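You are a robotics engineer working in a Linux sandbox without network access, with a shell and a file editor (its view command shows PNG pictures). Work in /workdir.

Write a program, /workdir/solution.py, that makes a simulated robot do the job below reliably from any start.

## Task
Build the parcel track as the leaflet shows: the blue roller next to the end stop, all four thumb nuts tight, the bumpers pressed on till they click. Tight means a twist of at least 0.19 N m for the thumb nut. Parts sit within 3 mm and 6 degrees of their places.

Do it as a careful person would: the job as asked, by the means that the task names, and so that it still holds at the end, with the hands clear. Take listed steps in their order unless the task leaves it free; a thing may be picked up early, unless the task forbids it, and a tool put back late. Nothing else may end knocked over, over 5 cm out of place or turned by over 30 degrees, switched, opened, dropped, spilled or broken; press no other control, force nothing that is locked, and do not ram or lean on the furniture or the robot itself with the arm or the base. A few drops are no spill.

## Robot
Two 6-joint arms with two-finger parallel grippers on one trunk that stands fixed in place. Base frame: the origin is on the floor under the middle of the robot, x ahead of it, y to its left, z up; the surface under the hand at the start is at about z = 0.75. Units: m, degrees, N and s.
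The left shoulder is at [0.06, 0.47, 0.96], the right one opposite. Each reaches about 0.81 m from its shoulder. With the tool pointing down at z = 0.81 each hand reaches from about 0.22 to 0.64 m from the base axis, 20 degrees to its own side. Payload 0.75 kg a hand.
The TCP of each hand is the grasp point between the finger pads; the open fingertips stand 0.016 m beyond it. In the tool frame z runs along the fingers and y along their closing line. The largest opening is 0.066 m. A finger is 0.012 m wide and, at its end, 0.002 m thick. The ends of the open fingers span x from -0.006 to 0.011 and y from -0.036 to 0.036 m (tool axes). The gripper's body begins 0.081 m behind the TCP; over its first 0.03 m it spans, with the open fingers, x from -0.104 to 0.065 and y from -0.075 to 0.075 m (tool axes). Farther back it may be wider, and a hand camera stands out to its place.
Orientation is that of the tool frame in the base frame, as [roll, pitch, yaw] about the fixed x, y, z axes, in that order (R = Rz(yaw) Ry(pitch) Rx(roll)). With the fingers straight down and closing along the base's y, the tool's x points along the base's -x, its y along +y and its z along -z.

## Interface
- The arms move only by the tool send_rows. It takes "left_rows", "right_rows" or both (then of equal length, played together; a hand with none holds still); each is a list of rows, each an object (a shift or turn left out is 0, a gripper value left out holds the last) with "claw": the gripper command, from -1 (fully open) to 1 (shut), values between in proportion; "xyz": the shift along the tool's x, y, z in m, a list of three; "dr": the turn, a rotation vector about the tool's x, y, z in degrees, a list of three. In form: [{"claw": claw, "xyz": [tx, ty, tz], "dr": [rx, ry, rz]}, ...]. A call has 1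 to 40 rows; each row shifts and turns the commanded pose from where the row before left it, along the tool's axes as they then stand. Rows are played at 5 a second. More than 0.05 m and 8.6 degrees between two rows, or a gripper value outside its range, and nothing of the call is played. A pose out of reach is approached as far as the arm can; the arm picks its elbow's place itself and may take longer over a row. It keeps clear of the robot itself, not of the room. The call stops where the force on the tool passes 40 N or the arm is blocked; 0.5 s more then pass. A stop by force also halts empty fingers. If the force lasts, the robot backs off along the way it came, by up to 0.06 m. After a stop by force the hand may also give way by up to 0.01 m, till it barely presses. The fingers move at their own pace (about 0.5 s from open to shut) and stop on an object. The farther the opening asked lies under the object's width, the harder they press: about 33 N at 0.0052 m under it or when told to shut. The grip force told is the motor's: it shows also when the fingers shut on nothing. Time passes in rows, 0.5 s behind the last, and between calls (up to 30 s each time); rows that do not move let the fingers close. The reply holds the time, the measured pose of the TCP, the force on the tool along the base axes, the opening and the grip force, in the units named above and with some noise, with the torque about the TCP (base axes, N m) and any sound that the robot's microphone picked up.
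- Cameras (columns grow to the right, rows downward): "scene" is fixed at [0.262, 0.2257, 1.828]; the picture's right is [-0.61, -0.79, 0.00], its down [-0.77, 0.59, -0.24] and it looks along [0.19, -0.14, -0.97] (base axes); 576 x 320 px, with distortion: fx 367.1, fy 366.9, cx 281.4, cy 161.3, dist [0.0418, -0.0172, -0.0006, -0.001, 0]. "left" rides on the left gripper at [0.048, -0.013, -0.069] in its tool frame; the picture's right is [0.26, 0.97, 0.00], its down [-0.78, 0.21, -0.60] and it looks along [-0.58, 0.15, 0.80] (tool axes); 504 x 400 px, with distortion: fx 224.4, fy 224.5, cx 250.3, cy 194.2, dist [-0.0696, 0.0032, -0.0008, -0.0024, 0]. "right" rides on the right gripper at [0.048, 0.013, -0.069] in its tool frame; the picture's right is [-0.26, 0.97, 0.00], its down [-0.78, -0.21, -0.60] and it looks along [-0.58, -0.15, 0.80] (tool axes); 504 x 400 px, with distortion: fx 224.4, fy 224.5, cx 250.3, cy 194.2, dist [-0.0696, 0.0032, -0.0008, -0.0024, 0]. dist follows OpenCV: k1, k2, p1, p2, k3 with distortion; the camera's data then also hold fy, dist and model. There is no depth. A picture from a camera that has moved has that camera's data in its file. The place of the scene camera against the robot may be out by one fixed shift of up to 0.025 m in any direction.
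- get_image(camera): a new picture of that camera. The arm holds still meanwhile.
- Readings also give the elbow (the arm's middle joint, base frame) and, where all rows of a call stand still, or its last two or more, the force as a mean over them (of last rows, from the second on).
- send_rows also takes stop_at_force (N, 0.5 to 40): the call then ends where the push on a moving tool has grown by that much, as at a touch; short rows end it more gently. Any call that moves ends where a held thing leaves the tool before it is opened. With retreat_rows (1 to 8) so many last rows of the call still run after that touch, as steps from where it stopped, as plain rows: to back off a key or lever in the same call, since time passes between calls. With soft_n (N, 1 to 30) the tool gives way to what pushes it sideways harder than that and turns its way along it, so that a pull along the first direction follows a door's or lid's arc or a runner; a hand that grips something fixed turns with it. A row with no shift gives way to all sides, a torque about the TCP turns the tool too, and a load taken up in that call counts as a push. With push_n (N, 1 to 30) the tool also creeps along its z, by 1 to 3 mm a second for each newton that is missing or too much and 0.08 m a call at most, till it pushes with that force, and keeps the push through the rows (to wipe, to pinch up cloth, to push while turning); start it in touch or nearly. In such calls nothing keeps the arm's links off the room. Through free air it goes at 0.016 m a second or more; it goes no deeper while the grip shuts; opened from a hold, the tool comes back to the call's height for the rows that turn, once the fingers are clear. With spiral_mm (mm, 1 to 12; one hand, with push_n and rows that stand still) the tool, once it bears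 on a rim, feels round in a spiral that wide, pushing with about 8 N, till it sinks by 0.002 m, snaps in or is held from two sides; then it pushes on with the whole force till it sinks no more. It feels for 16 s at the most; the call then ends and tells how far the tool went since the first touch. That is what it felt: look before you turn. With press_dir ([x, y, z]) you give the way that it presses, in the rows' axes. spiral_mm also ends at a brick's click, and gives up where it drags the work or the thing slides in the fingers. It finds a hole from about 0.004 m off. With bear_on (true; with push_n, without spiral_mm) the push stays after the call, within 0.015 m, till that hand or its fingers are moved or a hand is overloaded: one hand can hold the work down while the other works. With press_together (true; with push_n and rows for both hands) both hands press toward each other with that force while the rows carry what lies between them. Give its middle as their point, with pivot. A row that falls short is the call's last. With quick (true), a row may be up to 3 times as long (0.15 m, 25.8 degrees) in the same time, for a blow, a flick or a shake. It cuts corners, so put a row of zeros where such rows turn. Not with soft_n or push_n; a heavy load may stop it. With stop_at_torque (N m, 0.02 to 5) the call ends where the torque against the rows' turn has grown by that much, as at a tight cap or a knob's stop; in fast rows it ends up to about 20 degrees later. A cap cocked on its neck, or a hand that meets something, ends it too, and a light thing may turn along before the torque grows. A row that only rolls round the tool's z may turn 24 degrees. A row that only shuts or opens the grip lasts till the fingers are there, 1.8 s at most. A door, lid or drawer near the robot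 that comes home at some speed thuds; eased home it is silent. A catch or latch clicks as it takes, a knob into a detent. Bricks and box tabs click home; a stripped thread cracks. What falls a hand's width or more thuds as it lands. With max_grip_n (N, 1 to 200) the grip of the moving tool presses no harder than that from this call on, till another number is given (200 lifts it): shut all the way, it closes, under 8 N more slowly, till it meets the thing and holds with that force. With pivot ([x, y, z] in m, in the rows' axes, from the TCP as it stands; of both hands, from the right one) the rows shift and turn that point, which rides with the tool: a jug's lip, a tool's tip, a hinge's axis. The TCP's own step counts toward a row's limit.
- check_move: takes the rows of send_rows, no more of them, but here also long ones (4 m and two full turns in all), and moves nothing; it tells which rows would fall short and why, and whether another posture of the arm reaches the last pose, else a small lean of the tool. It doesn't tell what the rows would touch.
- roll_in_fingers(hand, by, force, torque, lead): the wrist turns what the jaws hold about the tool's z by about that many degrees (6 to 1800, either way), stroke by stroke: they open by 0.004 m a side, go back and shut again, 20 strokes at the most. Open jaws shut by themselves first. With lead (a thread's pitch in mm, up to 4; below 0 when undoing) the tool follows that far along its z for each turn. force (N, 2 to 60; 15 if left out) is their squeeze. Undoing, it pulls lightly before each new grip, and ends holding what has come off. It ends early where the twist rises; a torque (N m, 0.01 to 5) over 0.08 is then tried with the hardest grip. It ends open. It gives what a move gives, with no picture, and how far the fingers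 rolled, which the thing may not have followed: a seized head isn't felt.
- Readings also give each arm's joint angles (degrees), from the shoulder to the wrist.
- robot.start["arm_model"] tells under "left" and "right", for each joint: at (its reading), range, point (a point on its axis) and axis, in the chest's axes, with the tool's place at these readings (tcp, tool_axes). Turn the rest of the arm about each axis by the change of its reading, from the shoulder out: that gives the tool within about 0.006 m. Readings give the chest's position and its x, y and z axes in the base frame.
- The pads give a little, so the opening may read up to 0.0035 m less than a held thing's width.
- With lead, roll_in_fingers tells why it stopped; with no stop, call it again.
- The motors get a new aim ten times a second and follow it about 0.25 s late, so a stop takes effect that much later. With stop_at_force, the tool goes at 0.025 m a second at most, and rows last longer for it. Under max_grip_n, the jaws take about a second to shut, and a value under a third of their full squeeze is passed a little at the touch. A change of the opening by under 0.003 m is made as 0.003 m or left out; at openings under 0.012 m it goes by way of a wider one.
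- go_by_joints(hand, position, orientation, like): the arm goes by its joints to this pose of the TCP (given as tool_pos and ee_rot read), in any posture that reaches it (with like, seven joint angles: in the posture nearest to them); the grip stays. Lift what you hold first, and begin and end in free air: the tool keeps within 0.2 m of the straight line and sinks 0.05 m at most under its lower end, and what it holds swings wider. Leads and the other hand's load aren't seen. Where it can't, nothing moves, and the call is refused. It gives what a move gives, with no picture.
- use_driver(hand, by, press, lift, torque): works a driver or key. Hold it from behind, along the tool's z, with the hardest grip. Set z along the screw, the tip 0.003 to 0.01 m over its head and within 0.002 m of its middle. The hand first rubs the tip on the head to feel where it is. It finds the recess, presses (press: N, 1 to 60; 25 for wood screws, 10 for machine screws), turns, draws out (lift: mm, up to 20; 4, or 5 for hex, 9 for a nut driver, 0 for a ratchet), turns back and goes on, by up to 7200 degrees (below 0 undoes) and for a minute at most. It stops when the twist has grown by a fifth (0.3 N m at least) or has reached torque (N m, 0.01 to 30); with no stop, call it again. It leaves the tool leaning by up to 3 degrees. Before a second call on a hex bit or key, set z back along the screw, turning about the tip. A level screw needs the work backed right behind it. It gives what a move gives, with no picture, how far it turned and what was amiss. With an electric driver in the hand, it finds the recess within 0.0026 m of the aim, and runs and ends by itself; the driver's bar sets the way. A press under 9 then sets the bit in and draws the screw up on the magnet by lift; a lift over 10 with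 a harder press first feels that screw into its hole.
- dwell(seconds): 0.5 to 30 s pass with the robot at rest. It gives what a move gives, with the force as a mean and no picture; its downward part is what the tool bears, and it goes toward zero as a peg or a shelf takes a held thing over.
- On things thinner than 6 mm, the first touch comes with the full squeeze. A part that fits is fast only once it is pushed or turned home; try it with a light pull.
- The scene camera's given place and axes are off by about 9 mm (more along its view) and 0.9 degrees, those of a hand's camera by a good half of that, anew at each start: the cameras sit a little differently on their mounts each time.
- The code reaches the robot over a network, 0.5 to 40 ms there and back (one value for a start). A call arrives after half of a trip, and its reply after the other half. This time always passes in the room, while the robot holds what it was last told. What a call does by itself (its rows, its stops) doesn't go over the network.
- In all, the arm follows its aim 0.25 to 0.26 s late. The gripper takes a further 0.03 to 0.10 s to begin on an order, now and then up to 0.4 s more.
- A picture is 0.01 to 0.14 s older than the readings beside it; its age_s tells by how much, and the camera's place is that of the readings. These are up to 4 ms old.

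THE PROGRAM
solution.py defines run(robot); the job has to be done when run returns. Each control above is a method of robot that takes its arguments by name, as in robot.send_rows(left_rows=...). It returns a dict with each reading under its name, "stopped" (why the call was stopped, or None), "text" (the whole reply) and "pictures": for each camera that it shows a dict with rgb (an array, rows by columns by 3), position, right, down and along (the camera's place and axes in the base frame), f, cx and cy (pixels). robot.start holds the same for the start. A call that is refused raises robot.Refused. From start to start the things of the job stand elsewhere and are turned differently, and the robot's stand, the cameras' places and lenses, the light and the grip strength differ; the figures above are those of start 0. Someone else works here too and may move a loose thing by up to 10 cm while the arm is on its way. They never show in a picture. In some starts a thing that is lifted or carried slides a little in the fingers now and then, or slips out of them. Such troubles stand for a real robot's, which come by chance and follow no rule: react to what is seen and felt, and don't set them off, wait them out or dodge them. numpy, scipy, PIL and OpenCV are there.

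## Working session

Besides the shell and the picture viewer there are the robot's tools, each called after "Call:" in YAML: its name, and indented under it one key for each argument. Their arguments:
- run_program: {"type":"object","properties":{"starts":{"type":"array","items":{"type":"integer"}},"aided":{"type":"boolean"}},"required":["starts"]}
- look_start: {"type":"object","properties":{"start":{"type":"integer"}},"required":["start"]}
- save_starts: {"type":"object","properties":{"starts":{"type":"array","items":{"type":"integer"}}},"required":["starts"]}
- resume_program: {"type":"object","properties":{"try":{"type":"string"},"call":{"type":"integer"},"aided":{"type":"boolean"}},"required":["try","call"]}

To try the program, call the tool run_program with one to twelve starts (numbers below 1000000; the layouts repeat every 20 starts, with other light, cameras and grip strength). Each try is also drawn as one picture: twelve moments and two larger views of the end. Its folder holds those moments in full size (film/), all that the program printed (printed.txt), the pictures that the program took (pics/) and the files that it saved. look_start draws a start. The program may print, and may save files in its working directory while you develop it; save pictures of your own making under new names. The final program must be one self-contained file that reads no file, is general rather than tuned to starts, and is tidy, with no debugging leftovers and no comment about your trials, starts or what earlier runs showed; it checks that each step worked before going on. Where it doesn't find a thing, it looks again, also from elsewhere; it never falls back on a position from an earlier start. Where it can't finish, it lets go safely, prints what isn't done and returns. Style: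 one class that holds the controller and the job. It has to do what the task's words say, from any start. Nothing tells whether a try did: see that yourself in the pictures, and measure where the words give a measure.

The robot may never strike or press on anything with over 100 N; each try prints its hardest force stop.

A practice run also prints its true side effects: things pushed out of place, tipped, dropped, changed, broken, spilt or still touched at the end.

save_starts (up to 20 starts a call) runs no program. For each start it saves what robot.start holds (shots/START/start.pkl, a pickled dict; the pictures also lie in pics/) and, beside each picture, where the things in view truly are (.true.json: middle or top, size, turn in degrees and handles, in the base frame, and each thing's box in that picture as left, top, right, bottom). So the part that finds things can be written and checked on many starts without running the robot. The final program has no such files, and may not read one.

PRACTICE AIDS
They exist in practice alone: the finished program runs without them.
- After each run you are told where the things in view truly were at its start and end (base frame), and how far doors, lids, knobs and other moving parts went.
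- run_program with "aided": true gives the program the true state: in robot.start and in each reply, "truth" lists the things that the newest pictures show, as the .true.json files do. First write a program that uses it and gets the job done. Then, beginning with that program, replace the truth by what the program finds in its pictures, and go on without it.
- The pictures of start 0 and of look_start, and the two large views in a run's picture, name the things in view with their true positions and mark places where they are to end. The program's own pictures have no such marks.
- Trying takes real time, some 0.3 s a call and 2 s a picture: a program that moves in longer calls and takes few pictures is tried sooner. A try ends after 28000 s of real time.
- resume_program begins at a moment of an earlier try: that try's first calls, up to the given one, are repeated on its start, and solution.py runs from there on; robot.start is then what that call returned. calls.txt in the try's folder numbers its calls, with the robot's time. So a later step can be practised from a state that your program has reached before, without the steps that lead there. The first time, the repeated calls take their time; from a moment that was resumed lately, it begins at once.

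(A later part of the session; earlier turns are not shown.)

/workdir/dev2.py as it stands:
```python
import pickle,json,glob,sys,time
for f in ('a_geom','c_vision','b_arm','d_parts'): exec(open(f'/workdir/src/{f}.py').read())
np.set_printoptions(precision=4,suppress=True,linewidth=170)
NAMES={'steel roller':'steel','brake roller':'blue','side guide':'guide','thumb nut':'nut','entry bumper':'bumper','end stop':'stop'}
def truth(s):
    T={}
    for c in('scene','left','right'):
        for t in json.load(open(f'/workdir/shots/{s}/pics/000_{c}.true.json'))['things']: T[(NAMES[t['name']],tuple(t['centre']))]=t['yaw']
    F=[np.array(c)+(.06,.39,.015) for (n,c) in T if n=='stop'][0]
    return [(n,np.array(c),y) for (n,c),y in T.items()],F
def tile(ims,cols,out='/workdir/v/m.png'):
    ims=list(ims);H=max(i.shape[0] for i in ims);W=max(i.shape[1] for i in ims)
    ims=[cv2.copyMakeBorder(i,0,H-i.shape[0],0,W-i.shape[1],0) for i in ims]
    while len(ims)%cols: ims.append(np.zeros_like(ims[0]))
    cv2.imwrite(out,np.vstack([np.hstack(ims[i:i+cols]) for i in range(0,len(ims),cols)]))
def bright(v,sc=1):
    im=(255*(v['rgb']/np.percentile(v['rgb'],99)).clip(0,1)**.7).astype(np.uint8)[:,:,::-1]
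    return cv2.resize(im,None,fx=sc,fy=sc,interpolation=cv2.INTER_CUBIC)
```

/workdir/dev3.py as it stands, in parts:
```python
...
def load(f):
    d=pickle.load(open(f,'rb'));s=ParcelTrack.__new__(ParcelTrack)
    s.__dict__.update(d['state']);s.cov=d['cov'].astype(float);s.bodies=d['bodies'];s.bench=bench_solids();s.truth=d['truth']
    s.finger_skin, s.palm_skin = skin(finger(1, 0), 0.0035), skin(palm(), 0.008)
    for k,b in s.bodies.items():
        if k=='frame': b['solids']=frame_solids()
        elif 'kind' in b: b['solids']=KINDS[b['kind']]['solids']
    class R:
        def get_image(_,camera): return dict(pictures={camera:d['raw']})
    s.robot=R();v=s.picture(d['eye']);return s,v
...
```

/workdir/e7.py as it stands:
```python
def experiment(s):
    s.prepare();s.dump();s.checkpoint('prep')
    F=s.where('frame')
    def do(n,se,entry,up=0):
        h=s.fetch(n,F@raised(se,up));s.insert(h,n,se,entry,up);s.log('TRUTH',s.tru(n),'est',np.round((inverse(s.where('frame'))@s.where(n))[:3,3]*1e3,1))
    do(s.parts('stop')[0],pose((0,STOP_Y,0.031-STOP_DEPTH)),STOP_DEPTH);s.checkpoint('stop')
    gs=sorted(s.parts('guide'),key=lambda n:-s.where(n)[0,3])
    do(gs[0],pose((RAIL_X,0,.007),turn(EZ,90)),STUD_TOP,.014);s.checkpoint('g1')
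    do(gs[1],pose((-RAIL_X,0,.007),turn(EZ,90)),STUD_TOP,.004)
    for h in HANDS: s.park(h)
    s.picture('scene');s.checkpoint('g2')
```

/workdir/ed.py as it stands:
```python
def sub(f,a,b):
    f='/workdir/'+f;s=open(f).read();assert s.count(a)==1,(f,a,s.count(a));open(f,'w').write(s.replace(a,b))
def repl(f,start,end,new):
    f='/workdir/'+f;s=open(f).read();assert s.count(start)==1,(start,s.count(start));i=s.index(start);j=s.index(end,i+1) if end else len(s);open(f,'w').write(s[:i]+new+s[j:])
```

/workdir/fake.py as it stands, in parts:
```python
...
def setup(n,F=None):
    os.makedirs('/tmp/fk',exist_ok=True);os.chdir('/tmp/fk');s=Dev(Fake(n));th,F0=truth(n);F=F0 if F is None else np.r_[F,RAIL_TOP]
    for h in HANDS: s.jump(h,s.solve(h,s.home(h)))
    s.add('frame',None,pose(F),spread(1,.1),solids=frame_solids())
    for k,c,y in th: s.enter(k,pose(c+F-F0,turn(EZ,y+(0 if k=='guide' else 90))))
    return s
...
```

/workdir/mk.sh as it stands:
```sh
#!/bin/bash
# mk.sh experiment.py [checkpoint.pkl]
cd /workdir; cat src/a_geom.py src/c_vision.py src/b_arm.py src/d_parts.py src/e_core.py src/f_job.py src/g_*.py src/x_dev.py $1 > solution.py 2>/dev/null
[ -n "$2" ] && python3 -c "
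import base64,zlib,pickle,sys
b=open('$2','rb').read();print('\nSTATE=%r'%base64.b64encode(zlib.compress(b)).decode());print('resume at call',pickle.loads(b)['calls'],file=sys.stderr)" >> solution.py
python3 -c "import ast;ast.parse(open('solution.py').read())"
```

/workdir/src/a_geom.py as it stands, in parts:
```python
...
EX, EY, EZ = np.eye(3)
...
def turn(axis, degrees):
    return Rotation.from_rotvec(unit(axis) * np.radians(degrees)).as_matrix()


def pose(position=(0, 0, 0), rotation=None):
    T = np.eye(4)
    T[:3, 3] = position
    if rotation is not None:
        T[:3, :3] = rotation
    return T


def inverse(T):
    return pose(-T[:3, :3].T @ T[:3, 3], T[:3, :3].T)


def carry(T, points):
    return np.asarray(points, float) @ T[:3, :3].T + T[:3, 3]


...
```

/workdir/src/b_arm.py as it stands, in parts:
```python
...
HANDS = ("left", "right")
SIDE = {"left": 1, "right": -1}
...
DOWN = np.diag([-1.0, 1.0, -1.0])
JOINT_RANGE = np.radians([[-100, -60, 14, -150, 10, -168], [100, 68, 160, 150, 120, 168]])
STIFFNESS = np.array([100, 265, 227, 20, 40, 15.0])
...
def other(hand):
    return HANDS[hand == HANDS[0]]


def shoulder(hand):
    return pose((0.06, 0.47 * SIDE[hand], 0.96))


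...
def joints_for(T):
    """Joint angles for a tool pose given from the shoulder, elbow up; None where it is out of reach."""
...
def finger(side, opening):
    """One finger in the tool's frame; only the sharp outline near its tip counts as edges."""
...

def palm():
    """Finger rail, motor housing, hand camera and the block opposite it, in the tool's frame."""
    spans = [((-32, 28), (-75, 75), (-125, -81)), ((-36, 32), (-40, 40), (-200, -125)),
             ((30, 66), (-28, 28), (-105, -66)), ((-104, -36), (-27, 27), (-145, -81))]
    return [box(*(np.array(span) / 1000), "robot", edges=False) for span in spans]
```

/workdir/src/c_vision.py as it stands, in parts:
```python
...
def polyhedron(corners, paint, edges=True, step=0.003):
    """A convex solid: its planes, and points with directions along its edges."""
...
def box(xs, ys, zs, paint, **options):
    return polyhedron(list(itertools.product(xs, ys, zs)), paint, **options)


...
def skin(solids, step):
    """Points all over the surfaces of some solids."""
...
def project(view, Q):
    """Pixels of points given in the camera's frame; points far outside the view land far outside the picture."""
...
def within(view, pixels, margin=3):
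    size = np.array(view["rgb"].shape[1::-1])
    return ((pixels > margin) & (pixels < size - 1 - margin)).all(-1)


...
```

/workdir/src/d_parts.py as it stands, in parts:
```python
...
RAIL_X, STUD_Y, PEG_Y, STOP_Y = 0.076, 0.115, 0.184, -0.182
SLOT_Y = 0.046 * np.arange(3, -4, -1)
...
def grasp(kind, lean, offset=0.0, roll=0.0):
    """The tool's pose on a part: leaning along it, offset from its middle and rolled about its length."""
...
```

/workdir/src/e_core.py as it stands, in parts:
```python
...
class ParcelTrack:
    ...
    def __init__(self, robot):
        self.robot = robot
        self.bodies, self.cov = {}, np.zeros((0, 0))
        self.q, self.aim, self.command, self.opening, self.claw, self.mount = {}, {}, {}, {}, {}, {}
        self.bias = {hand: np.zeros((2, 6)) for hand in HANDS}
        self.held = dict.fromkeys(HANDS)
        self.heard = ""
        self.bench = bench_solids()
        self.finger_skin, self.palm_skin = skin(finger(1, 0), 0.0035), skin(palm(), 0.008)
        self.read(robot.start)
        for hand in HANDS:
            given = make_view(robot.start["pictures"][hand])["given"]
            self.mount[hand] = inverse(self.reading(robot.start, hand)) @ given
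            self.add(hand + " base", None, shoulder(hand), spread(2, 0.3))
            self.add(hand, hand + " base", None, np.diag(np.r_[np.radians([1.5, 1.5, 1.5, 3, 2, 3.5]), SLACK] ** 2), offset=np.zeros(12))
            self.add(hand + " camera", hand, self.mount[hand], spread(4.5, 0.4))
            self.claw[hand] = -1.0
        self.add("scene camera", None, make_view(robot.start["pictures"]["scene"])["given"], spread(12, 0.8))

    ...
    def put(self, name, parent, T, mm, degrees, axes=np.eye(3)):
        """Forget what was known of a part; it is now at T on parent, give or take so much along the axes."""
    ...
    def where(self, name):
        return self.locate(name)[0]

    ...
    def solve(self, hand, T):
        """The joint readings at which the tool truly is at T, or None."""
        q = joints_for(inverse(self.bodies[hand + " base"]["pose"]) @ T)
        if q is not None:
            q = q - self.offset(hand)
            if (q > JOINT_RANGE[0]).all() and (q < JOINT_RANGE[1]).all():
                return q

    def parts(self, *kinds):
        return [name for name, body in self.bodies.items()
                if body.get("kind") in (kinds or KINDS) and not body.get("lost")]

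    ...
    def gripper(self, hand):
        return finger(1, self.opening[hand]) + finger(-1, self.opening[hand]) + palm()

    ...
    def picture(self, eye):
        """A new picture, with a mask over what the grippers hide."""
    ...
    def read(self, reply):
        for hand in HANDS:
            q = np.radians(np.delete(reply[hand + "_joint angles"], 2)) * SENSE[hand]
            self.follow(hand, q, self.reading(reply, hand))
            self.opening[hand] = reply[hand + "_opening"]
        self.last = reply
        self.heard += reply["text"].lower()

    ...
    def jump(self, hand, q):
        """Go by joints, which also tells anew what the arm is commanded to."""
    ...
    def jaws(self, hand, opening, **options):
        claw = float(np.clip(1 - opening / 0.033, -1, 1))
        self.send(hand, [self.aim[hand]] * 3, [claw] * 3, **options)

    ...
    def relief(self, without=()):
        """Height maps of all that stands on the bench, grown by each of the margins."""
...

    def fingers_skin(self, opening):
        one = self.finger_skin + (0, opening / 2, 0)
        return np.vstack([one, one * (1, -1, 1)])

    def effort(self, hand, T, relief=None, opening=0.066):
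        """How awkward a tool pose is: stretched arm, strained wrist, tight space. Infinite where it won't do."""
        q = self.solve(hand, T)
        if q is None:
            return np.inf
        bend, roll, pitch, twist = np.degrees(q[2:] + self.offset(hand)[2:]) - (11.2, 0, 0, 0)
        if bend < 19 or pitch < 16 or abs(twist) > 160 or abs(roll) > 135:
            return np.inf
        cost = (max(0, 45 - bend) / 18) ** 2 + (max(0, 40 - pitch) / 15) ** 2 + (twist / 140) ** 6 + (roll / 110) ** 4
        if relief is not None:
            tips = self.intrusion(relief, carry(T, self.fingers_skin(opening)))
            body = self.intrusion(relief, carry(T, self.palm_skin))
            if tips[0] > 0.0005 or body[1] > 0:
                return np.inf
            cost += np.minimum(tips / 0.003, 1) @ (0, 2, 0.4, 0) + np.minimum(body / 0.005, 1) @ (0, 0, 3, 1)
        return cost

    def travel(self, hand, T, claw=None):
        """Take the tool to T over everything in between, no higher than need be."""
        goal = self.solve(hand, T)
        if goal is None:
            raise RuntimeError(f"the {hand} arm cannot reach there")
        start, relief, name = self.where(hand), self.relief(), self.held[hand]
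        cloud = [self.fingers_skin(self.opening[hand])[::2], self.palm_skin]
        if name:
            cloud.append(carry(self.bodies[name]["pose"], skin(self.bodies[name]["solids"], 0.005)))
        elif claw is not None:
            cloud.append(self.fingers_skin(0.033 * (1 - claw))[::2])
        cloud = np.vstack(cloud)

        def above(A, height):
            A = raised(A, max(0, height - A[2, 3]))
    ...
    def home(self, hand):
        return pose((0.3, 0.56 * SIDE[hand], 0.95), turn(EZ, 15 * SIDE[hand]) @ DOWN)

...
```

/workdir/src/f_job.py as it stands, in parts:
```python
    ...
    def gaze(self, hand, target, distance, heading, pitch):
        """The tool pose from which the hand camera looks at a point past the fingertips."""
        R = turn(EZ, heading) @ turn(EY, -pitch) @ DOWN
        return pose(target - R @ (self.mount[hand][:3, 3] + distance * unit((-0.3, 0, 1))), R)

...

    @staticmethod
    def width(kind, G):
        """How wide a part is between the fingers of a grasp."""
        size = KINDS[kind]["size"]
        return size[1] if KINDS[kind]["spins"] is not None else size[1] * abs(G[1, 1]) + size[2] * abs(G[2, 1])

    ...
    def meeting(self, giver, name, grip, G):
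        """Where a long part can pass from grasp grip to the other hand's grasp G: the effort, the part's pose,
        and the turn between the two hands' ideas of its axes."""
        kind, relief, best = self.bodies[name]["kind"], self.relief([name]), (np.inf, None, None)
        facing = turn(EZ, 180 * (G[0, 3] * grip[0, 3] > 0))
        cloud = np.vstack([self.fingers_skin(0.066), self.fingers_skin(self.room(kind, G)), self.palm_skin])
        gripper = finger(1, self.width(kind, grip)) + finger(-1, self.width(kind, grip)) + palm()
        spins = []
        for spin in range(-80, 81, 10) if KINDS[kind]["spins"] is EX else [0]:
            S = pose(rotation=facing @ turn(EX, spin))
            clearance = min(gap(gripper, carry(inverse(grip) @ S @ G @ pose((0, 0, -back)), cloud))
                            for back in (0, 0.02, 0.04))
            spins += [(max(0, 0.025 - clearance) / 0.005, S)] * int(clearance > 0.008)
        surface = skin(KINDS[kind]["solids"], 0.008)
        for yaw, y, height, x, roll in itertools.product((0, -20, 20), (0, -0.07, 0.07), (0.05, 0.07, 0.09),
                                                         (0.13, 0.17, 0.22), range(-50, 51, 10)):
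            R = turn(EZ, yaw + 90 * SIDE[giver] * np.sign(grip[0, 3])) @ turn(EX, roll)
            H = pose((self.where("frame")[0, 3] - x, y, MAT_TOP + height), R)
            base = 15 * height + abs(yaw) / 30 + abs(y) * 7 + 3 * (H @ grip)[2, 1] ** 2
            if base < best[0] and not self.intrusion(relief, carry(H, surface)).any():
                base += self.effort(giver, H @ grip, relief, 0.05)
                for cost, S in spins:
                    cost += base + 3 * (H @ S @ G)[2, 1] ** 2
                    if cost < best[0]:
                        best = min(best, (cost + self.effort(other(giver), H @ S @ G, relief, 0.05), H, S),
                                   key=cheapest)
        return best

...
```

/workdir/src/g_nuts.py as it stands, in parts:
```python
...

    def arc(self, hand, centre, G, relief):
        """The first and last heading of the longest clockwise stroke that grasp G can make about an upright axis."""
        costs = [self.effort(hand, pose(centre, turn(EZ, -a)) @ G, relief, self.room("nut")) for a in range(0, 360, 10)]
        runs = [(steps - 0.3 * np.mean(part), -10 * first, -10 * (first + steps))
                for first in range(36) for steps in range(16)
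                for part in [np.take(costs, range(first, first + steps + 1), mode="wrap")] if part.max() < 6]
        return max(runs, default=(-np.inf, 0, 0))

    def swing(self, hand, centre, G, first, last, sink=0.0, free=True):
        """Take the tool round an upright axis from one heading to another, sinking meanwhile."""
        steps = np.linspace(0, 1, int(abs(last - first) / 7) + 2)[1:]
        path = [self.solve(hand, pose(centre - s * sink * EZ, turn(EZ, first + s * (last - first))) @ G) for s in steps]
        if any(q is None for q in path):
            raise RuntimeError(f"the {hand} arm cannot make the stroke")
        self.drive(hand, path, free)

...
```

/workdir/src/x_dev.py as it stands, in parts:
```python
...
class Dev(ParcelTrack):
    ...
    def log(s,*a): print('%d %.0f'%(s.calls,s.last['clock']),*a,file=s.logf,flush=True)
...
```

View /workdir/v/m.png

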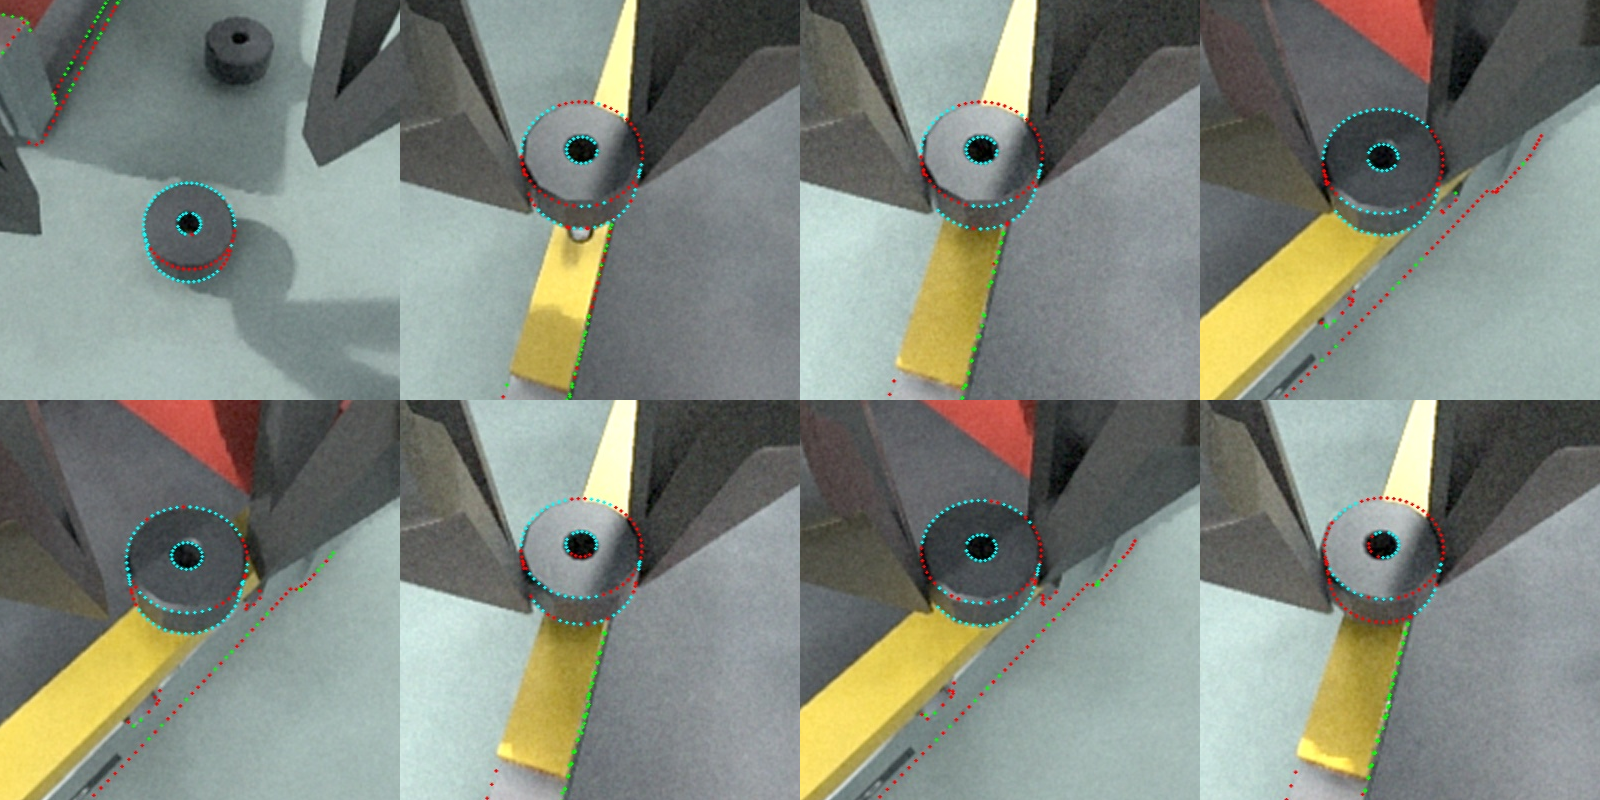

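```bash
cd /workdir && ./mk.sh e7.py && cat > t35.py <<'E'
from fake import *
for F in((.46,-.04),(.46,.06),(.51,.01),(.56,.06),(.56,-.09),(.61,-.04),(.61,.06)):
    s=setup(7,F);Fr=s.where('frame')
    s.put('stop 1','frame',Fr@pose((0,STOP_Y,.005)),1,1)
    for n,x in zip(s.parts('guide'),(1,-1)): s.put(n,'frame',Fr@pose((x*RAIL_X,0,.007),turn(EZ,90)),1,1)
    for n,y in zip(s.parts('steel')+s.parts('blue'),SLOT_Y): s.put(n,'frame',Fr@pose((0,y,-.008)),1,1)
    R=s.relief();print(F)
    for x,y in((1,1),(1,-1),(-1,1),(-1,-1)):
        c=carry(Fr,(x*RAIL_X,y*STUD_Y,.023));o=''
        for h in HANDS:
            A=[s.arc(h,c,grasp('nut',l),R) for l in range(0,71,10)]
            o+='  '+h[0]+' '+' '.join('%3d'%(a[1]-a[2]) if np.isfinite(a[0]) else '  -' for a in A)
        print('  ',x,y,o)
E
python3 t35.py
```

```text
(0.46, -0.04)
   1 1   l   -  60 120 140 140  50  50  20  r   -   -   -   -  20  60  10   -
   1 -1   l   -   -   -   -   -   -   -   -  r 150 150 150 150  80  60  60   -
   -1 1   l 150 150 150 150 100  90  80  60  r   -   - 100 120 120  40  40  40
   -1 -1   l   -   -   -   -  50  30  20  30  r 150 150 150 140 130 110  80  60
(0.46, 0.06)
   1 1   l 150 150 150 150  70  70  60  20  r   -   -   -   -   -   -   -   -
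   1 -1   l   -   -   -   -  50  30  20   -  r   -   - 100 120 120  30  30   -
   -1 1   l 150 150 150 130 130 130 100  60  r   -   -   -   -  30  60  10  20
   -1 -1   l   -  80 120 140 140  50  50  40  r 150 150 150 150  90  90  70  60
(0.51, 0.01)
   1 1   l   -   - 100 120 130  50  40  20  r   -   -   -   -   -   -   -   -
   1 -1   l   -   -   -   -   -   -   -   -  r   -   -  90 110 120  40  40   -
   -1 1   l 150 150 150 150 100 100  80  60  r   -   -   -   -  60  30  20  20
   -1 -1   l   -   -   -  40  80  30  30  30  r 150 150 150 150  90  90  70  70
(0.56, 0.06)
   1 1   l   -   -  70 100 110  40  40  30  r   -   -   -   -   -   -   -   -
   1 -1   l   -   -   -   -   -   -   -   -  r   -   -   -   -  50  10  10   -
   -1 1   l 150 150 150 150  90  90  70  70  r   -   -   -   -   -   -   -   -
   -1 -1   l   -   -   -  60  90  30  30  30  r  40 150 150 150  70  50  60  50
(0.56, -0.09)
   1 1   l   -   -   -   -   0  50  10  20  r   -   -   -   -   -   -   0   -
   1 -1   l   -   -   -   -   -   -   -   -  r   -   -  90 110 130  40  40   -
   -1 1   l   -  90 130 140 140  50  50  40  r   -   -  60 100 110  40  40  40
   -1 -1   l   -   -   -   -   -   -   -   -  r 150 150 150 150 110 100  70  60
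(0.61, -0.04)
   1 1   l   -   -   -   -   -  30  10  10  r   -   -   -   -   -   -   -   -
   1 -1   l   -   -   -   -   -   -   -   -  r   -   -   -   -  60  20  20   -
   -1 1   l   -  80 120 140 140  50  50  40  r   -   -   -   -  20  60  10  10
   -1 -1   l   -   -   -   -   -   -   -   -  r 150 150 150 150  80  60  60  50
(0.61, 0.06)
   1 1   l   -   -   -  30  70  30  30  20  r   -   -   -   -   -   -   -   -
   1 -1   l   -   -   -   -   -   -   -   -  r   -   -   -   -   -   -   -   -
   -1 1   l 150 150 150 150  80  70  70  60  r   -   -   -   -   -   -   -   -
   -1 -1   l   -   -   -   -  50  30  20  20  r   -   - 100 120 130  50  50  40
```

```bash
cd /workdir && cat > e9.py <<'E'
def experiment(s):
    for h in HANDS: s.jump(h,s.solve(h,s.home(h)))
    s.jump('right',s.solve('right',pose((0.42,-0.06,0.92),DOWN)))
    s.jaws('right',.025)
    T=s.gaze('left',np.array([.42,-.06,1.0]),.24,-90,75);s.log(s.effort('left',T))
    s.jump('left',joints_for(inverse(shoulder('left'))@T))
    for a in(0,-45,-90):
        s.jump('right',s.solve('right',pose((0.42,-0.06,0.92),turn(EZ,a+20)@DOWN)));s.picture('left')
    s.jump('right',s.solve('right',pose((0.42,-0.06,0.92),DOWN)));s.picture('left')
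E
./mk.sh e9.py; cat > t36.py <<'E'
from fake import *
s=setup(11);T=s.gaze('left',np.array([.42,-.06,1.0]),.24,-90,75);print(T,np.degrees(joints_for(inverse(shoulder('left'))@T)))
E
python3 t36.py
```

```text
[[-0.      1.      0.      0.4322]
 [ 0.2588  0.     -0.9659  0.1008]
 [-0.9659  0.     -0.2588  1.0218]
 [ 0.      0.      0.      1.    ]] [-25.3378  18.7512 101.5573 -89.0266  60.8245 116.6649]
```

Call:
run_program:
  starts: [13]
  aided: true

```text
start 13: the program ran to its end; ended at 16 s after 13 calls; force stops 0; side effects: none; picture: runs/016_start13/film.png
truly, at the start (base frame, m): steel roller middle [0.599, 0.395, 0.771], turned 0.0 degrees; steel roller middle [0.395, 0.395, 0.771], turned 0.0 degrees; steel roller middle [0.65, 0.395, 0.771], turned 0.0 degrees; steel roller middle [0.446, 0.395, 0.771], turned 0.0 degrees; steel roller middle [0.701, 0.395, 0.771], turned 0.0 degrees; steel roller middle [0.548, 0.395, 0.771], turned 0.0 degrees; brake roller middle [0.497, 0.395, 0.771], turned 0.0 degrees; end stop middle [0.55, -0.33, 0.789], turned -90.0 degrees; side guide middle [0.472, 0.05, 0.765], turned -90.0 degrees; side guide middle [0.388, 0.122, 0.765], turned 96.0 degrees; entry bumper middle [0.665, -0.2, 0.769], turned -90.0 degrees; thumb nut middle [0.58, -0.2, 0.767], turned -90.0 degrees; thumb nut middle [0.58, -0.262, 0.767], turned -90.0 degrees; entry bumper middle [0.665, -0.262, 0.769], turned -90.0 degrees; thumb nut middle [0.505, -0.2, 0.767], turned -90.0 degrees; thumb nut middle [0.412, -0.281, 0.767], turned 45.0 degrees
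truly, at the end (base frame, m): steel roller middle [0.599, 0.395, 0.771], turned 0.0 degrees; steel roller middle [0.395, 0.395, 0.771], turned 0.0 degrees; steel roller middle [0.65, 0.395, 0.771], turned 0.0 degrees; steel roller middle [0.446, 0.395, 0.771], turned 0.0 degrees; steel roller middle [0.701, 0.395, 0.771], turned 0.0 degrees; steel roller middle [0.548, 0.395, 0.771], turned 0.0 degrees; brake roller middle [0.497, 0.395, 0.771], turned 0.0 degrees; end stop middle [0.55, -0.33, 0.789], turned -90.0 degrees; side guide middle [0.472, 0.05, 0.765], turned -90.0 degrees; side guide middle [0.388, 0.122, 0.765], turned 96.0 degrees; entry bumper middle [0.665, -0.2, 0.769], turned -90.0 degrees; thumb nut middle [0.58, -0.2, 0.767], turned -90.0 degrees; thumb nut middle [0.58, -0.262, 0.767], turned -90.0 degrees; entry bumper middle [0.665, -0.262, 0.769], turned -90.0 degrees; thumb nut middle [0.505, -0.2, 0.767], turned -90.0 degrees; thumb nut middle [0.412, -0.281, 0.767], turned 45.0 degrees
```

```bash
cd /workdir && d=$(ls runs | tail -1); cat runs/$d/log.txt | head; cat > t37.py <<'E'
from dev3 import *
ims=[]
for n in(1,2,3,4):
    s,v=load(sys.argv[1]+'/v%03d.pkl'%n);im=bright(v,2);C=inverse(s.where(v['name']))@s.where('right')
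    for b in palm():
        P=box(*[(b['hull'][:,k].min(),b['hull'][:,k].max()) for k in range(3)],'robot')['points'];uv=project(v,carry(C,P))
        for p in uv[within(v,uv)]: cv2.circle(im,tuple(np.round(((p+.5)*2-.5)*16).astype(int)),14,(0,255,255),-1,cv2.LINE_AA,4)
    ims.append(im[::-1,::-1][0:640,150:900])
cv2.imwrite('v/m.png',np.vstack([np.hstack(ims[:2]),np.hstack(ims[2:])]))
E
python3 t37.py runs/$d
```

```text
3 7   BELIEVE right [ 69.3  56.8 -76.1   0.   18.5  54.3]
3 7 > jaws right 0.025
4 8     op 0.0254 0.0 F [-7.9, -8.9, -2.8] [0.11, -0.19, -0.01] at [ 0.4192 -0.0599  0.926 ]
4 8 0.7699791373634084
5 10   BELIEVE left [-45.8  33.4 -26.2 -89.8  -6.4 111.4]
6 11   BELIEVE right [  0.   0.   0.  -0.   0. -20.]
8 13   BELIEVE right [ 0. -0.  0.  0.  0. 45.]
10 14   BELIEVE right [ 0.  0.  0. -0.  0. 45.]
12 16   BELIEVE right [  0.  -0.   0.   0.   0. -70.]
13 16 left offset [0. 0. 0. 0. 0. 0. 0. 0. 0. 0. 0. 0.] base [0.0 0.0 0.0|0.0 0.0 0.0] mount [0.0 0.0 0.0|0.0 0.0 0.0]
```

View /workdir/v/m.png

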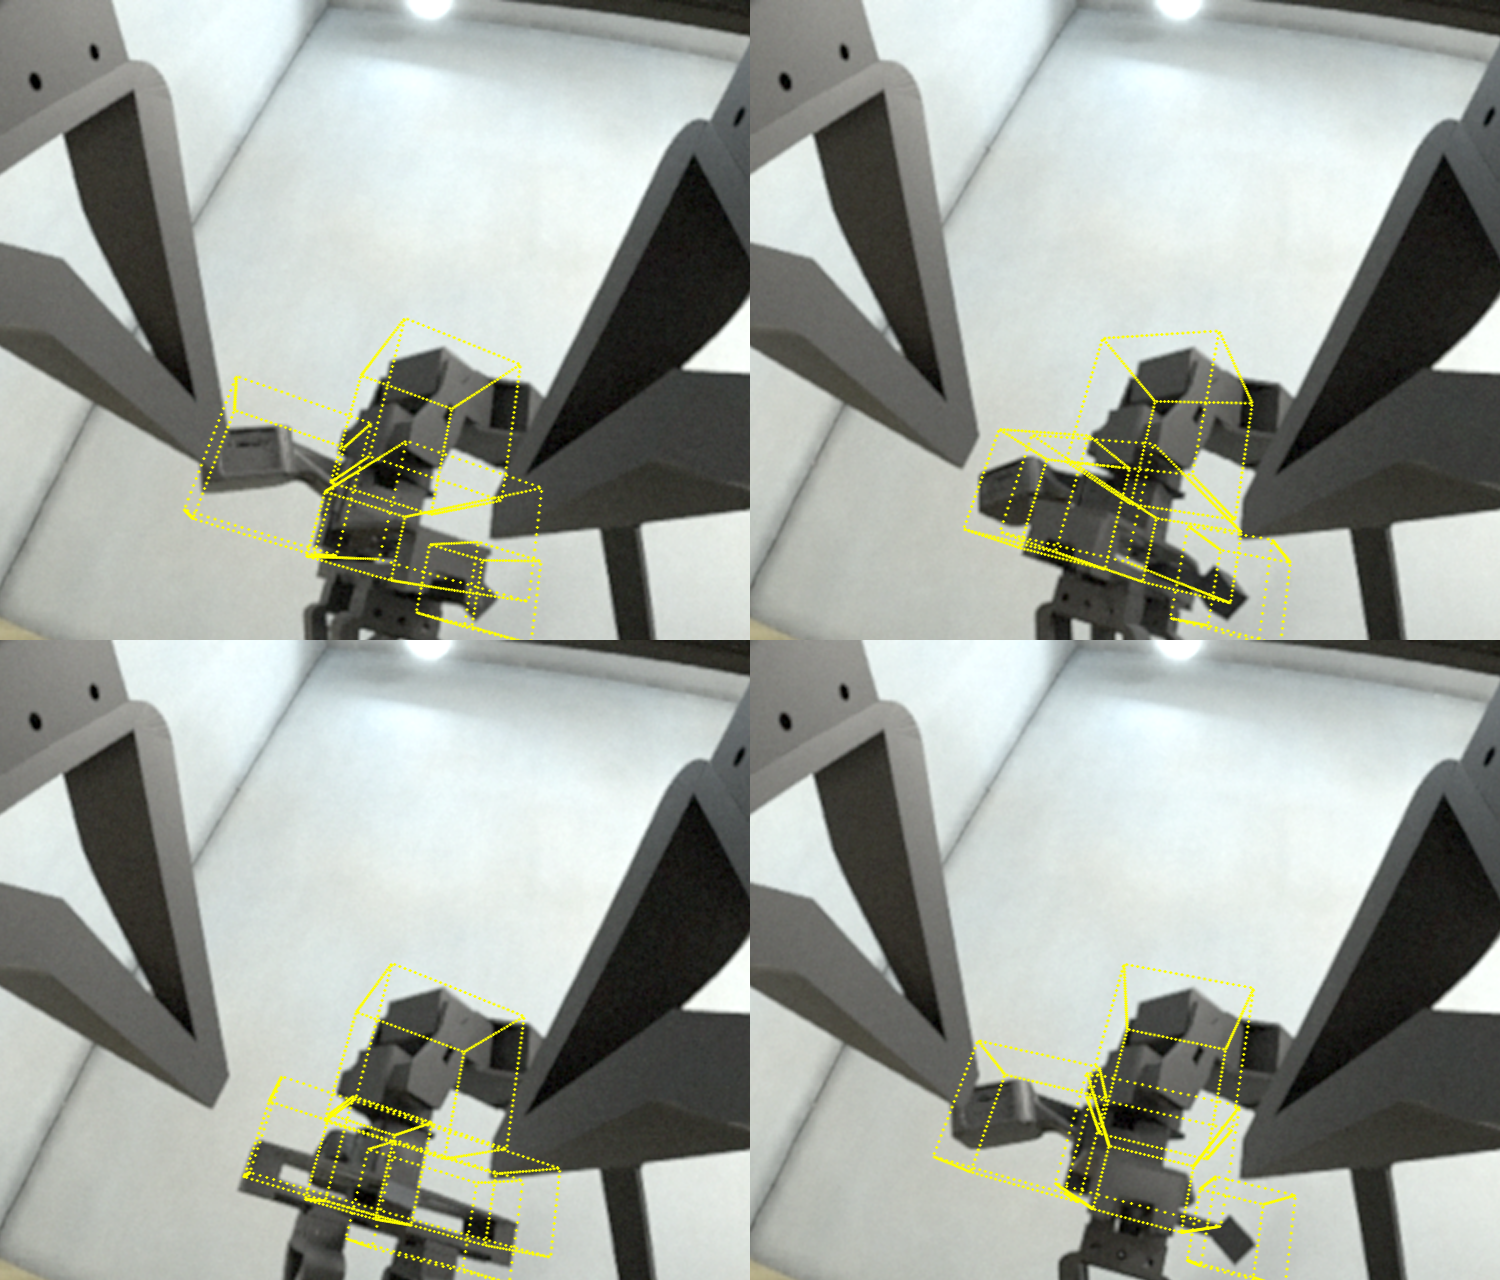

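```bash
cd /workdir && cat > p5.py <<'E'
from ed import *
repl('src/b_arm.py','def palm():',None,'''def palm(hand):
    """Finger rail, motor housing, the block on its back, and the hand camera on its bracket, in the tool's frame."""
    y = -13 * SIDE[hand]
    spans = [((-32, 28), (-75, 75), (-115, -81)), ((-36, 32), (-40, 40), (-200, -115)),
             ((-104, -36), (-27, 27), (-135, -81)), ((26, 52), (y - 6, y + 6), (-94, -78))]
    R = turn(EZ, -15 * SIDE[hand]) @ turn(EY, -37)
    camera = (48, y, -69) + np.array(list(itertools.product((-9, 9), (-9, 9), (-18, -0.5)))) @ R.T
    return ([box(*(np.array(span) / 1000), "robot", edges=False) for span in spans]
            + [polyhedron(camera / 1000, "robot", edges=False)])


FINGER_SKIN, PALM_SKIN = skin(finger(1, 0), 0.0035), {hand: skin(palm(hand), 0.008) for hand in HANDS}


''')
f='src/e_core.py'
sub(f,"        self.finger_skin, self.palm_skin = skin(finger(1, 0), 0.0035), skin(palm(), 0.008)\n","")
sub(f,"self.opening[hand]) + palm()","self.opening[hand]) + palm(hand)")
sub(f,'''    def fingers_skin(self, opening):
        one = self.finger_skin +''','''    @staticmethod
    def fingers_skin(opening):
        one = FINGER_SKIN +''')
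sub(f,"carry(T, self.palm_skin))","carry(T, PALM_SKIN[hand]))")
sub(f,"[::2], self.palm_skin]","[::2], PALM_SKIN[hand]]")
sub(f,"if bend < 19 or pitch < 16 or","if bend < 18 or pitch < 12 or")
sub(f,"JOINT","JOINT") if 0 else None
f='src/f_job.py'
sub(f,"self.room(kind, G)), self.palm_skin])","self.room(kind, G)), PALM_SKIN[other(giver)]])")
sub(f,"self.width(kind, grip)) + palm()","self.width(kind, grip)) + palm(giver)")
sub('src/b_arm.py',"[-100, -60, 14, -150, 10, -168]","[-100, -60, 14, -150, 6, -168]")
sub('dev3.py',"    s.finger_skin, s.palm_skin = skin(finger(1, 0), 0.0035), skin(palm(), 0.008)\n","")
repl('src/g_nuts.py','    def arc(','    def swing(','''    def arc(self, hand, centre, G, relief):
        """The longest clockwise stroke that grasp G can make about an upright axis: its cost and two headings."""
        headings, room = np.arange(0, -360, -5), self.room("nut")
        costs = np.array([self.effort(hand, pose(centre, turn(EZ, a)) @ G, relief, room) for a in headings])
        runs = [(24 / (steps + 1) + part.mean() / 4, headings[first], headings[first] - 5 * steps)
                for first in np.flatnonzero(np.isfinite(costs)) for steps in range(4, 32)
                for part in [np.take(costs, range(first, first + steps + 1), mode="wrap")]]
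        return min(runs, default=(np.inf, 0, 0))

''')
E
python3 p5.py; ./mk.sh e7.py; python3 - <<'E'
import re
s=open('/workdir/t35.py').read()
s=s.replace("range(0,71,10)","(0,20,30,40,45,50,55,60)").replace("for F in((.46,-.04),(.46,.06),(.51,.01),(.56,.06),(.56,-.09),(.61,-.04),(.61,.06))","for F in((.56,.06),(.56,-.09),(.61,-.04),(.61,.01),(.61,.06))").replace("'%3d'%(a[1]-a[2])","'%3d/%.1f'%(a[1]-a[2],a[0])").replace("else '  -'","else '-'").replace("in((1,1),(1,-1),(-1,1),(-1,-1))","in((1,1),(1,-1))")
open('/workdir/t35.py','w').write(s)
E
python3 t35.py; python3 -c "
from dev3 import *
R = turn(EZ, 15) @ turn(EY, -37);print(R[:,2])"
```

```text
(0.56, 0.06)
   1 1   l -  75/1.8 105/1.2 120/1.2 125/1.2  50/2.5  50/2.5  50/2.7  r - - - - - - - -
   1 -1   l - - - - - - - -  r - - -  50/2.5  45/2.8  35/3.4  30/3.8  20/5.2
(0.56, -0.09)
   1 1   l - - - -  45/2.7  55/2.4  25/4.4  20/5.2  r - - - - - - - -
   1 -1   l - - - - - - - -  r - 100/1.3 120/1.1 130/1.1  55/2.3  50/2.4  50/2.5  50/2.7
(0.61, -0.04)
   1 1   l - - - - -  35/3.4  45/2.9 -  r - - - - - - - -
   1 -1   l - - - - - - - -  r - - -  65/1.9  55/2.4  50/2.7  30/3.8  30/4.0
(0.61, 0.01)
   1 1   l - - -  45/2.7  60/2.1  70/1.9  30/3.8  25/4.4  r - - - - - - - -
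   1 -1   l - - - - - - - -  r - - -  20/5.3  40/3.1  35/3.4  25/4.5  20/5.3
(0.61, 0.06)
   1 1   l - -  30/3.9  80/1.6  85/1.6  90/1.6  35/3.4  35/3.6  r - - - - - - - -
   1 -1   l - - - - - - - -  r - - - - - -  20/5.6 -
[-0.5813 -0.1558  0.7986]
```

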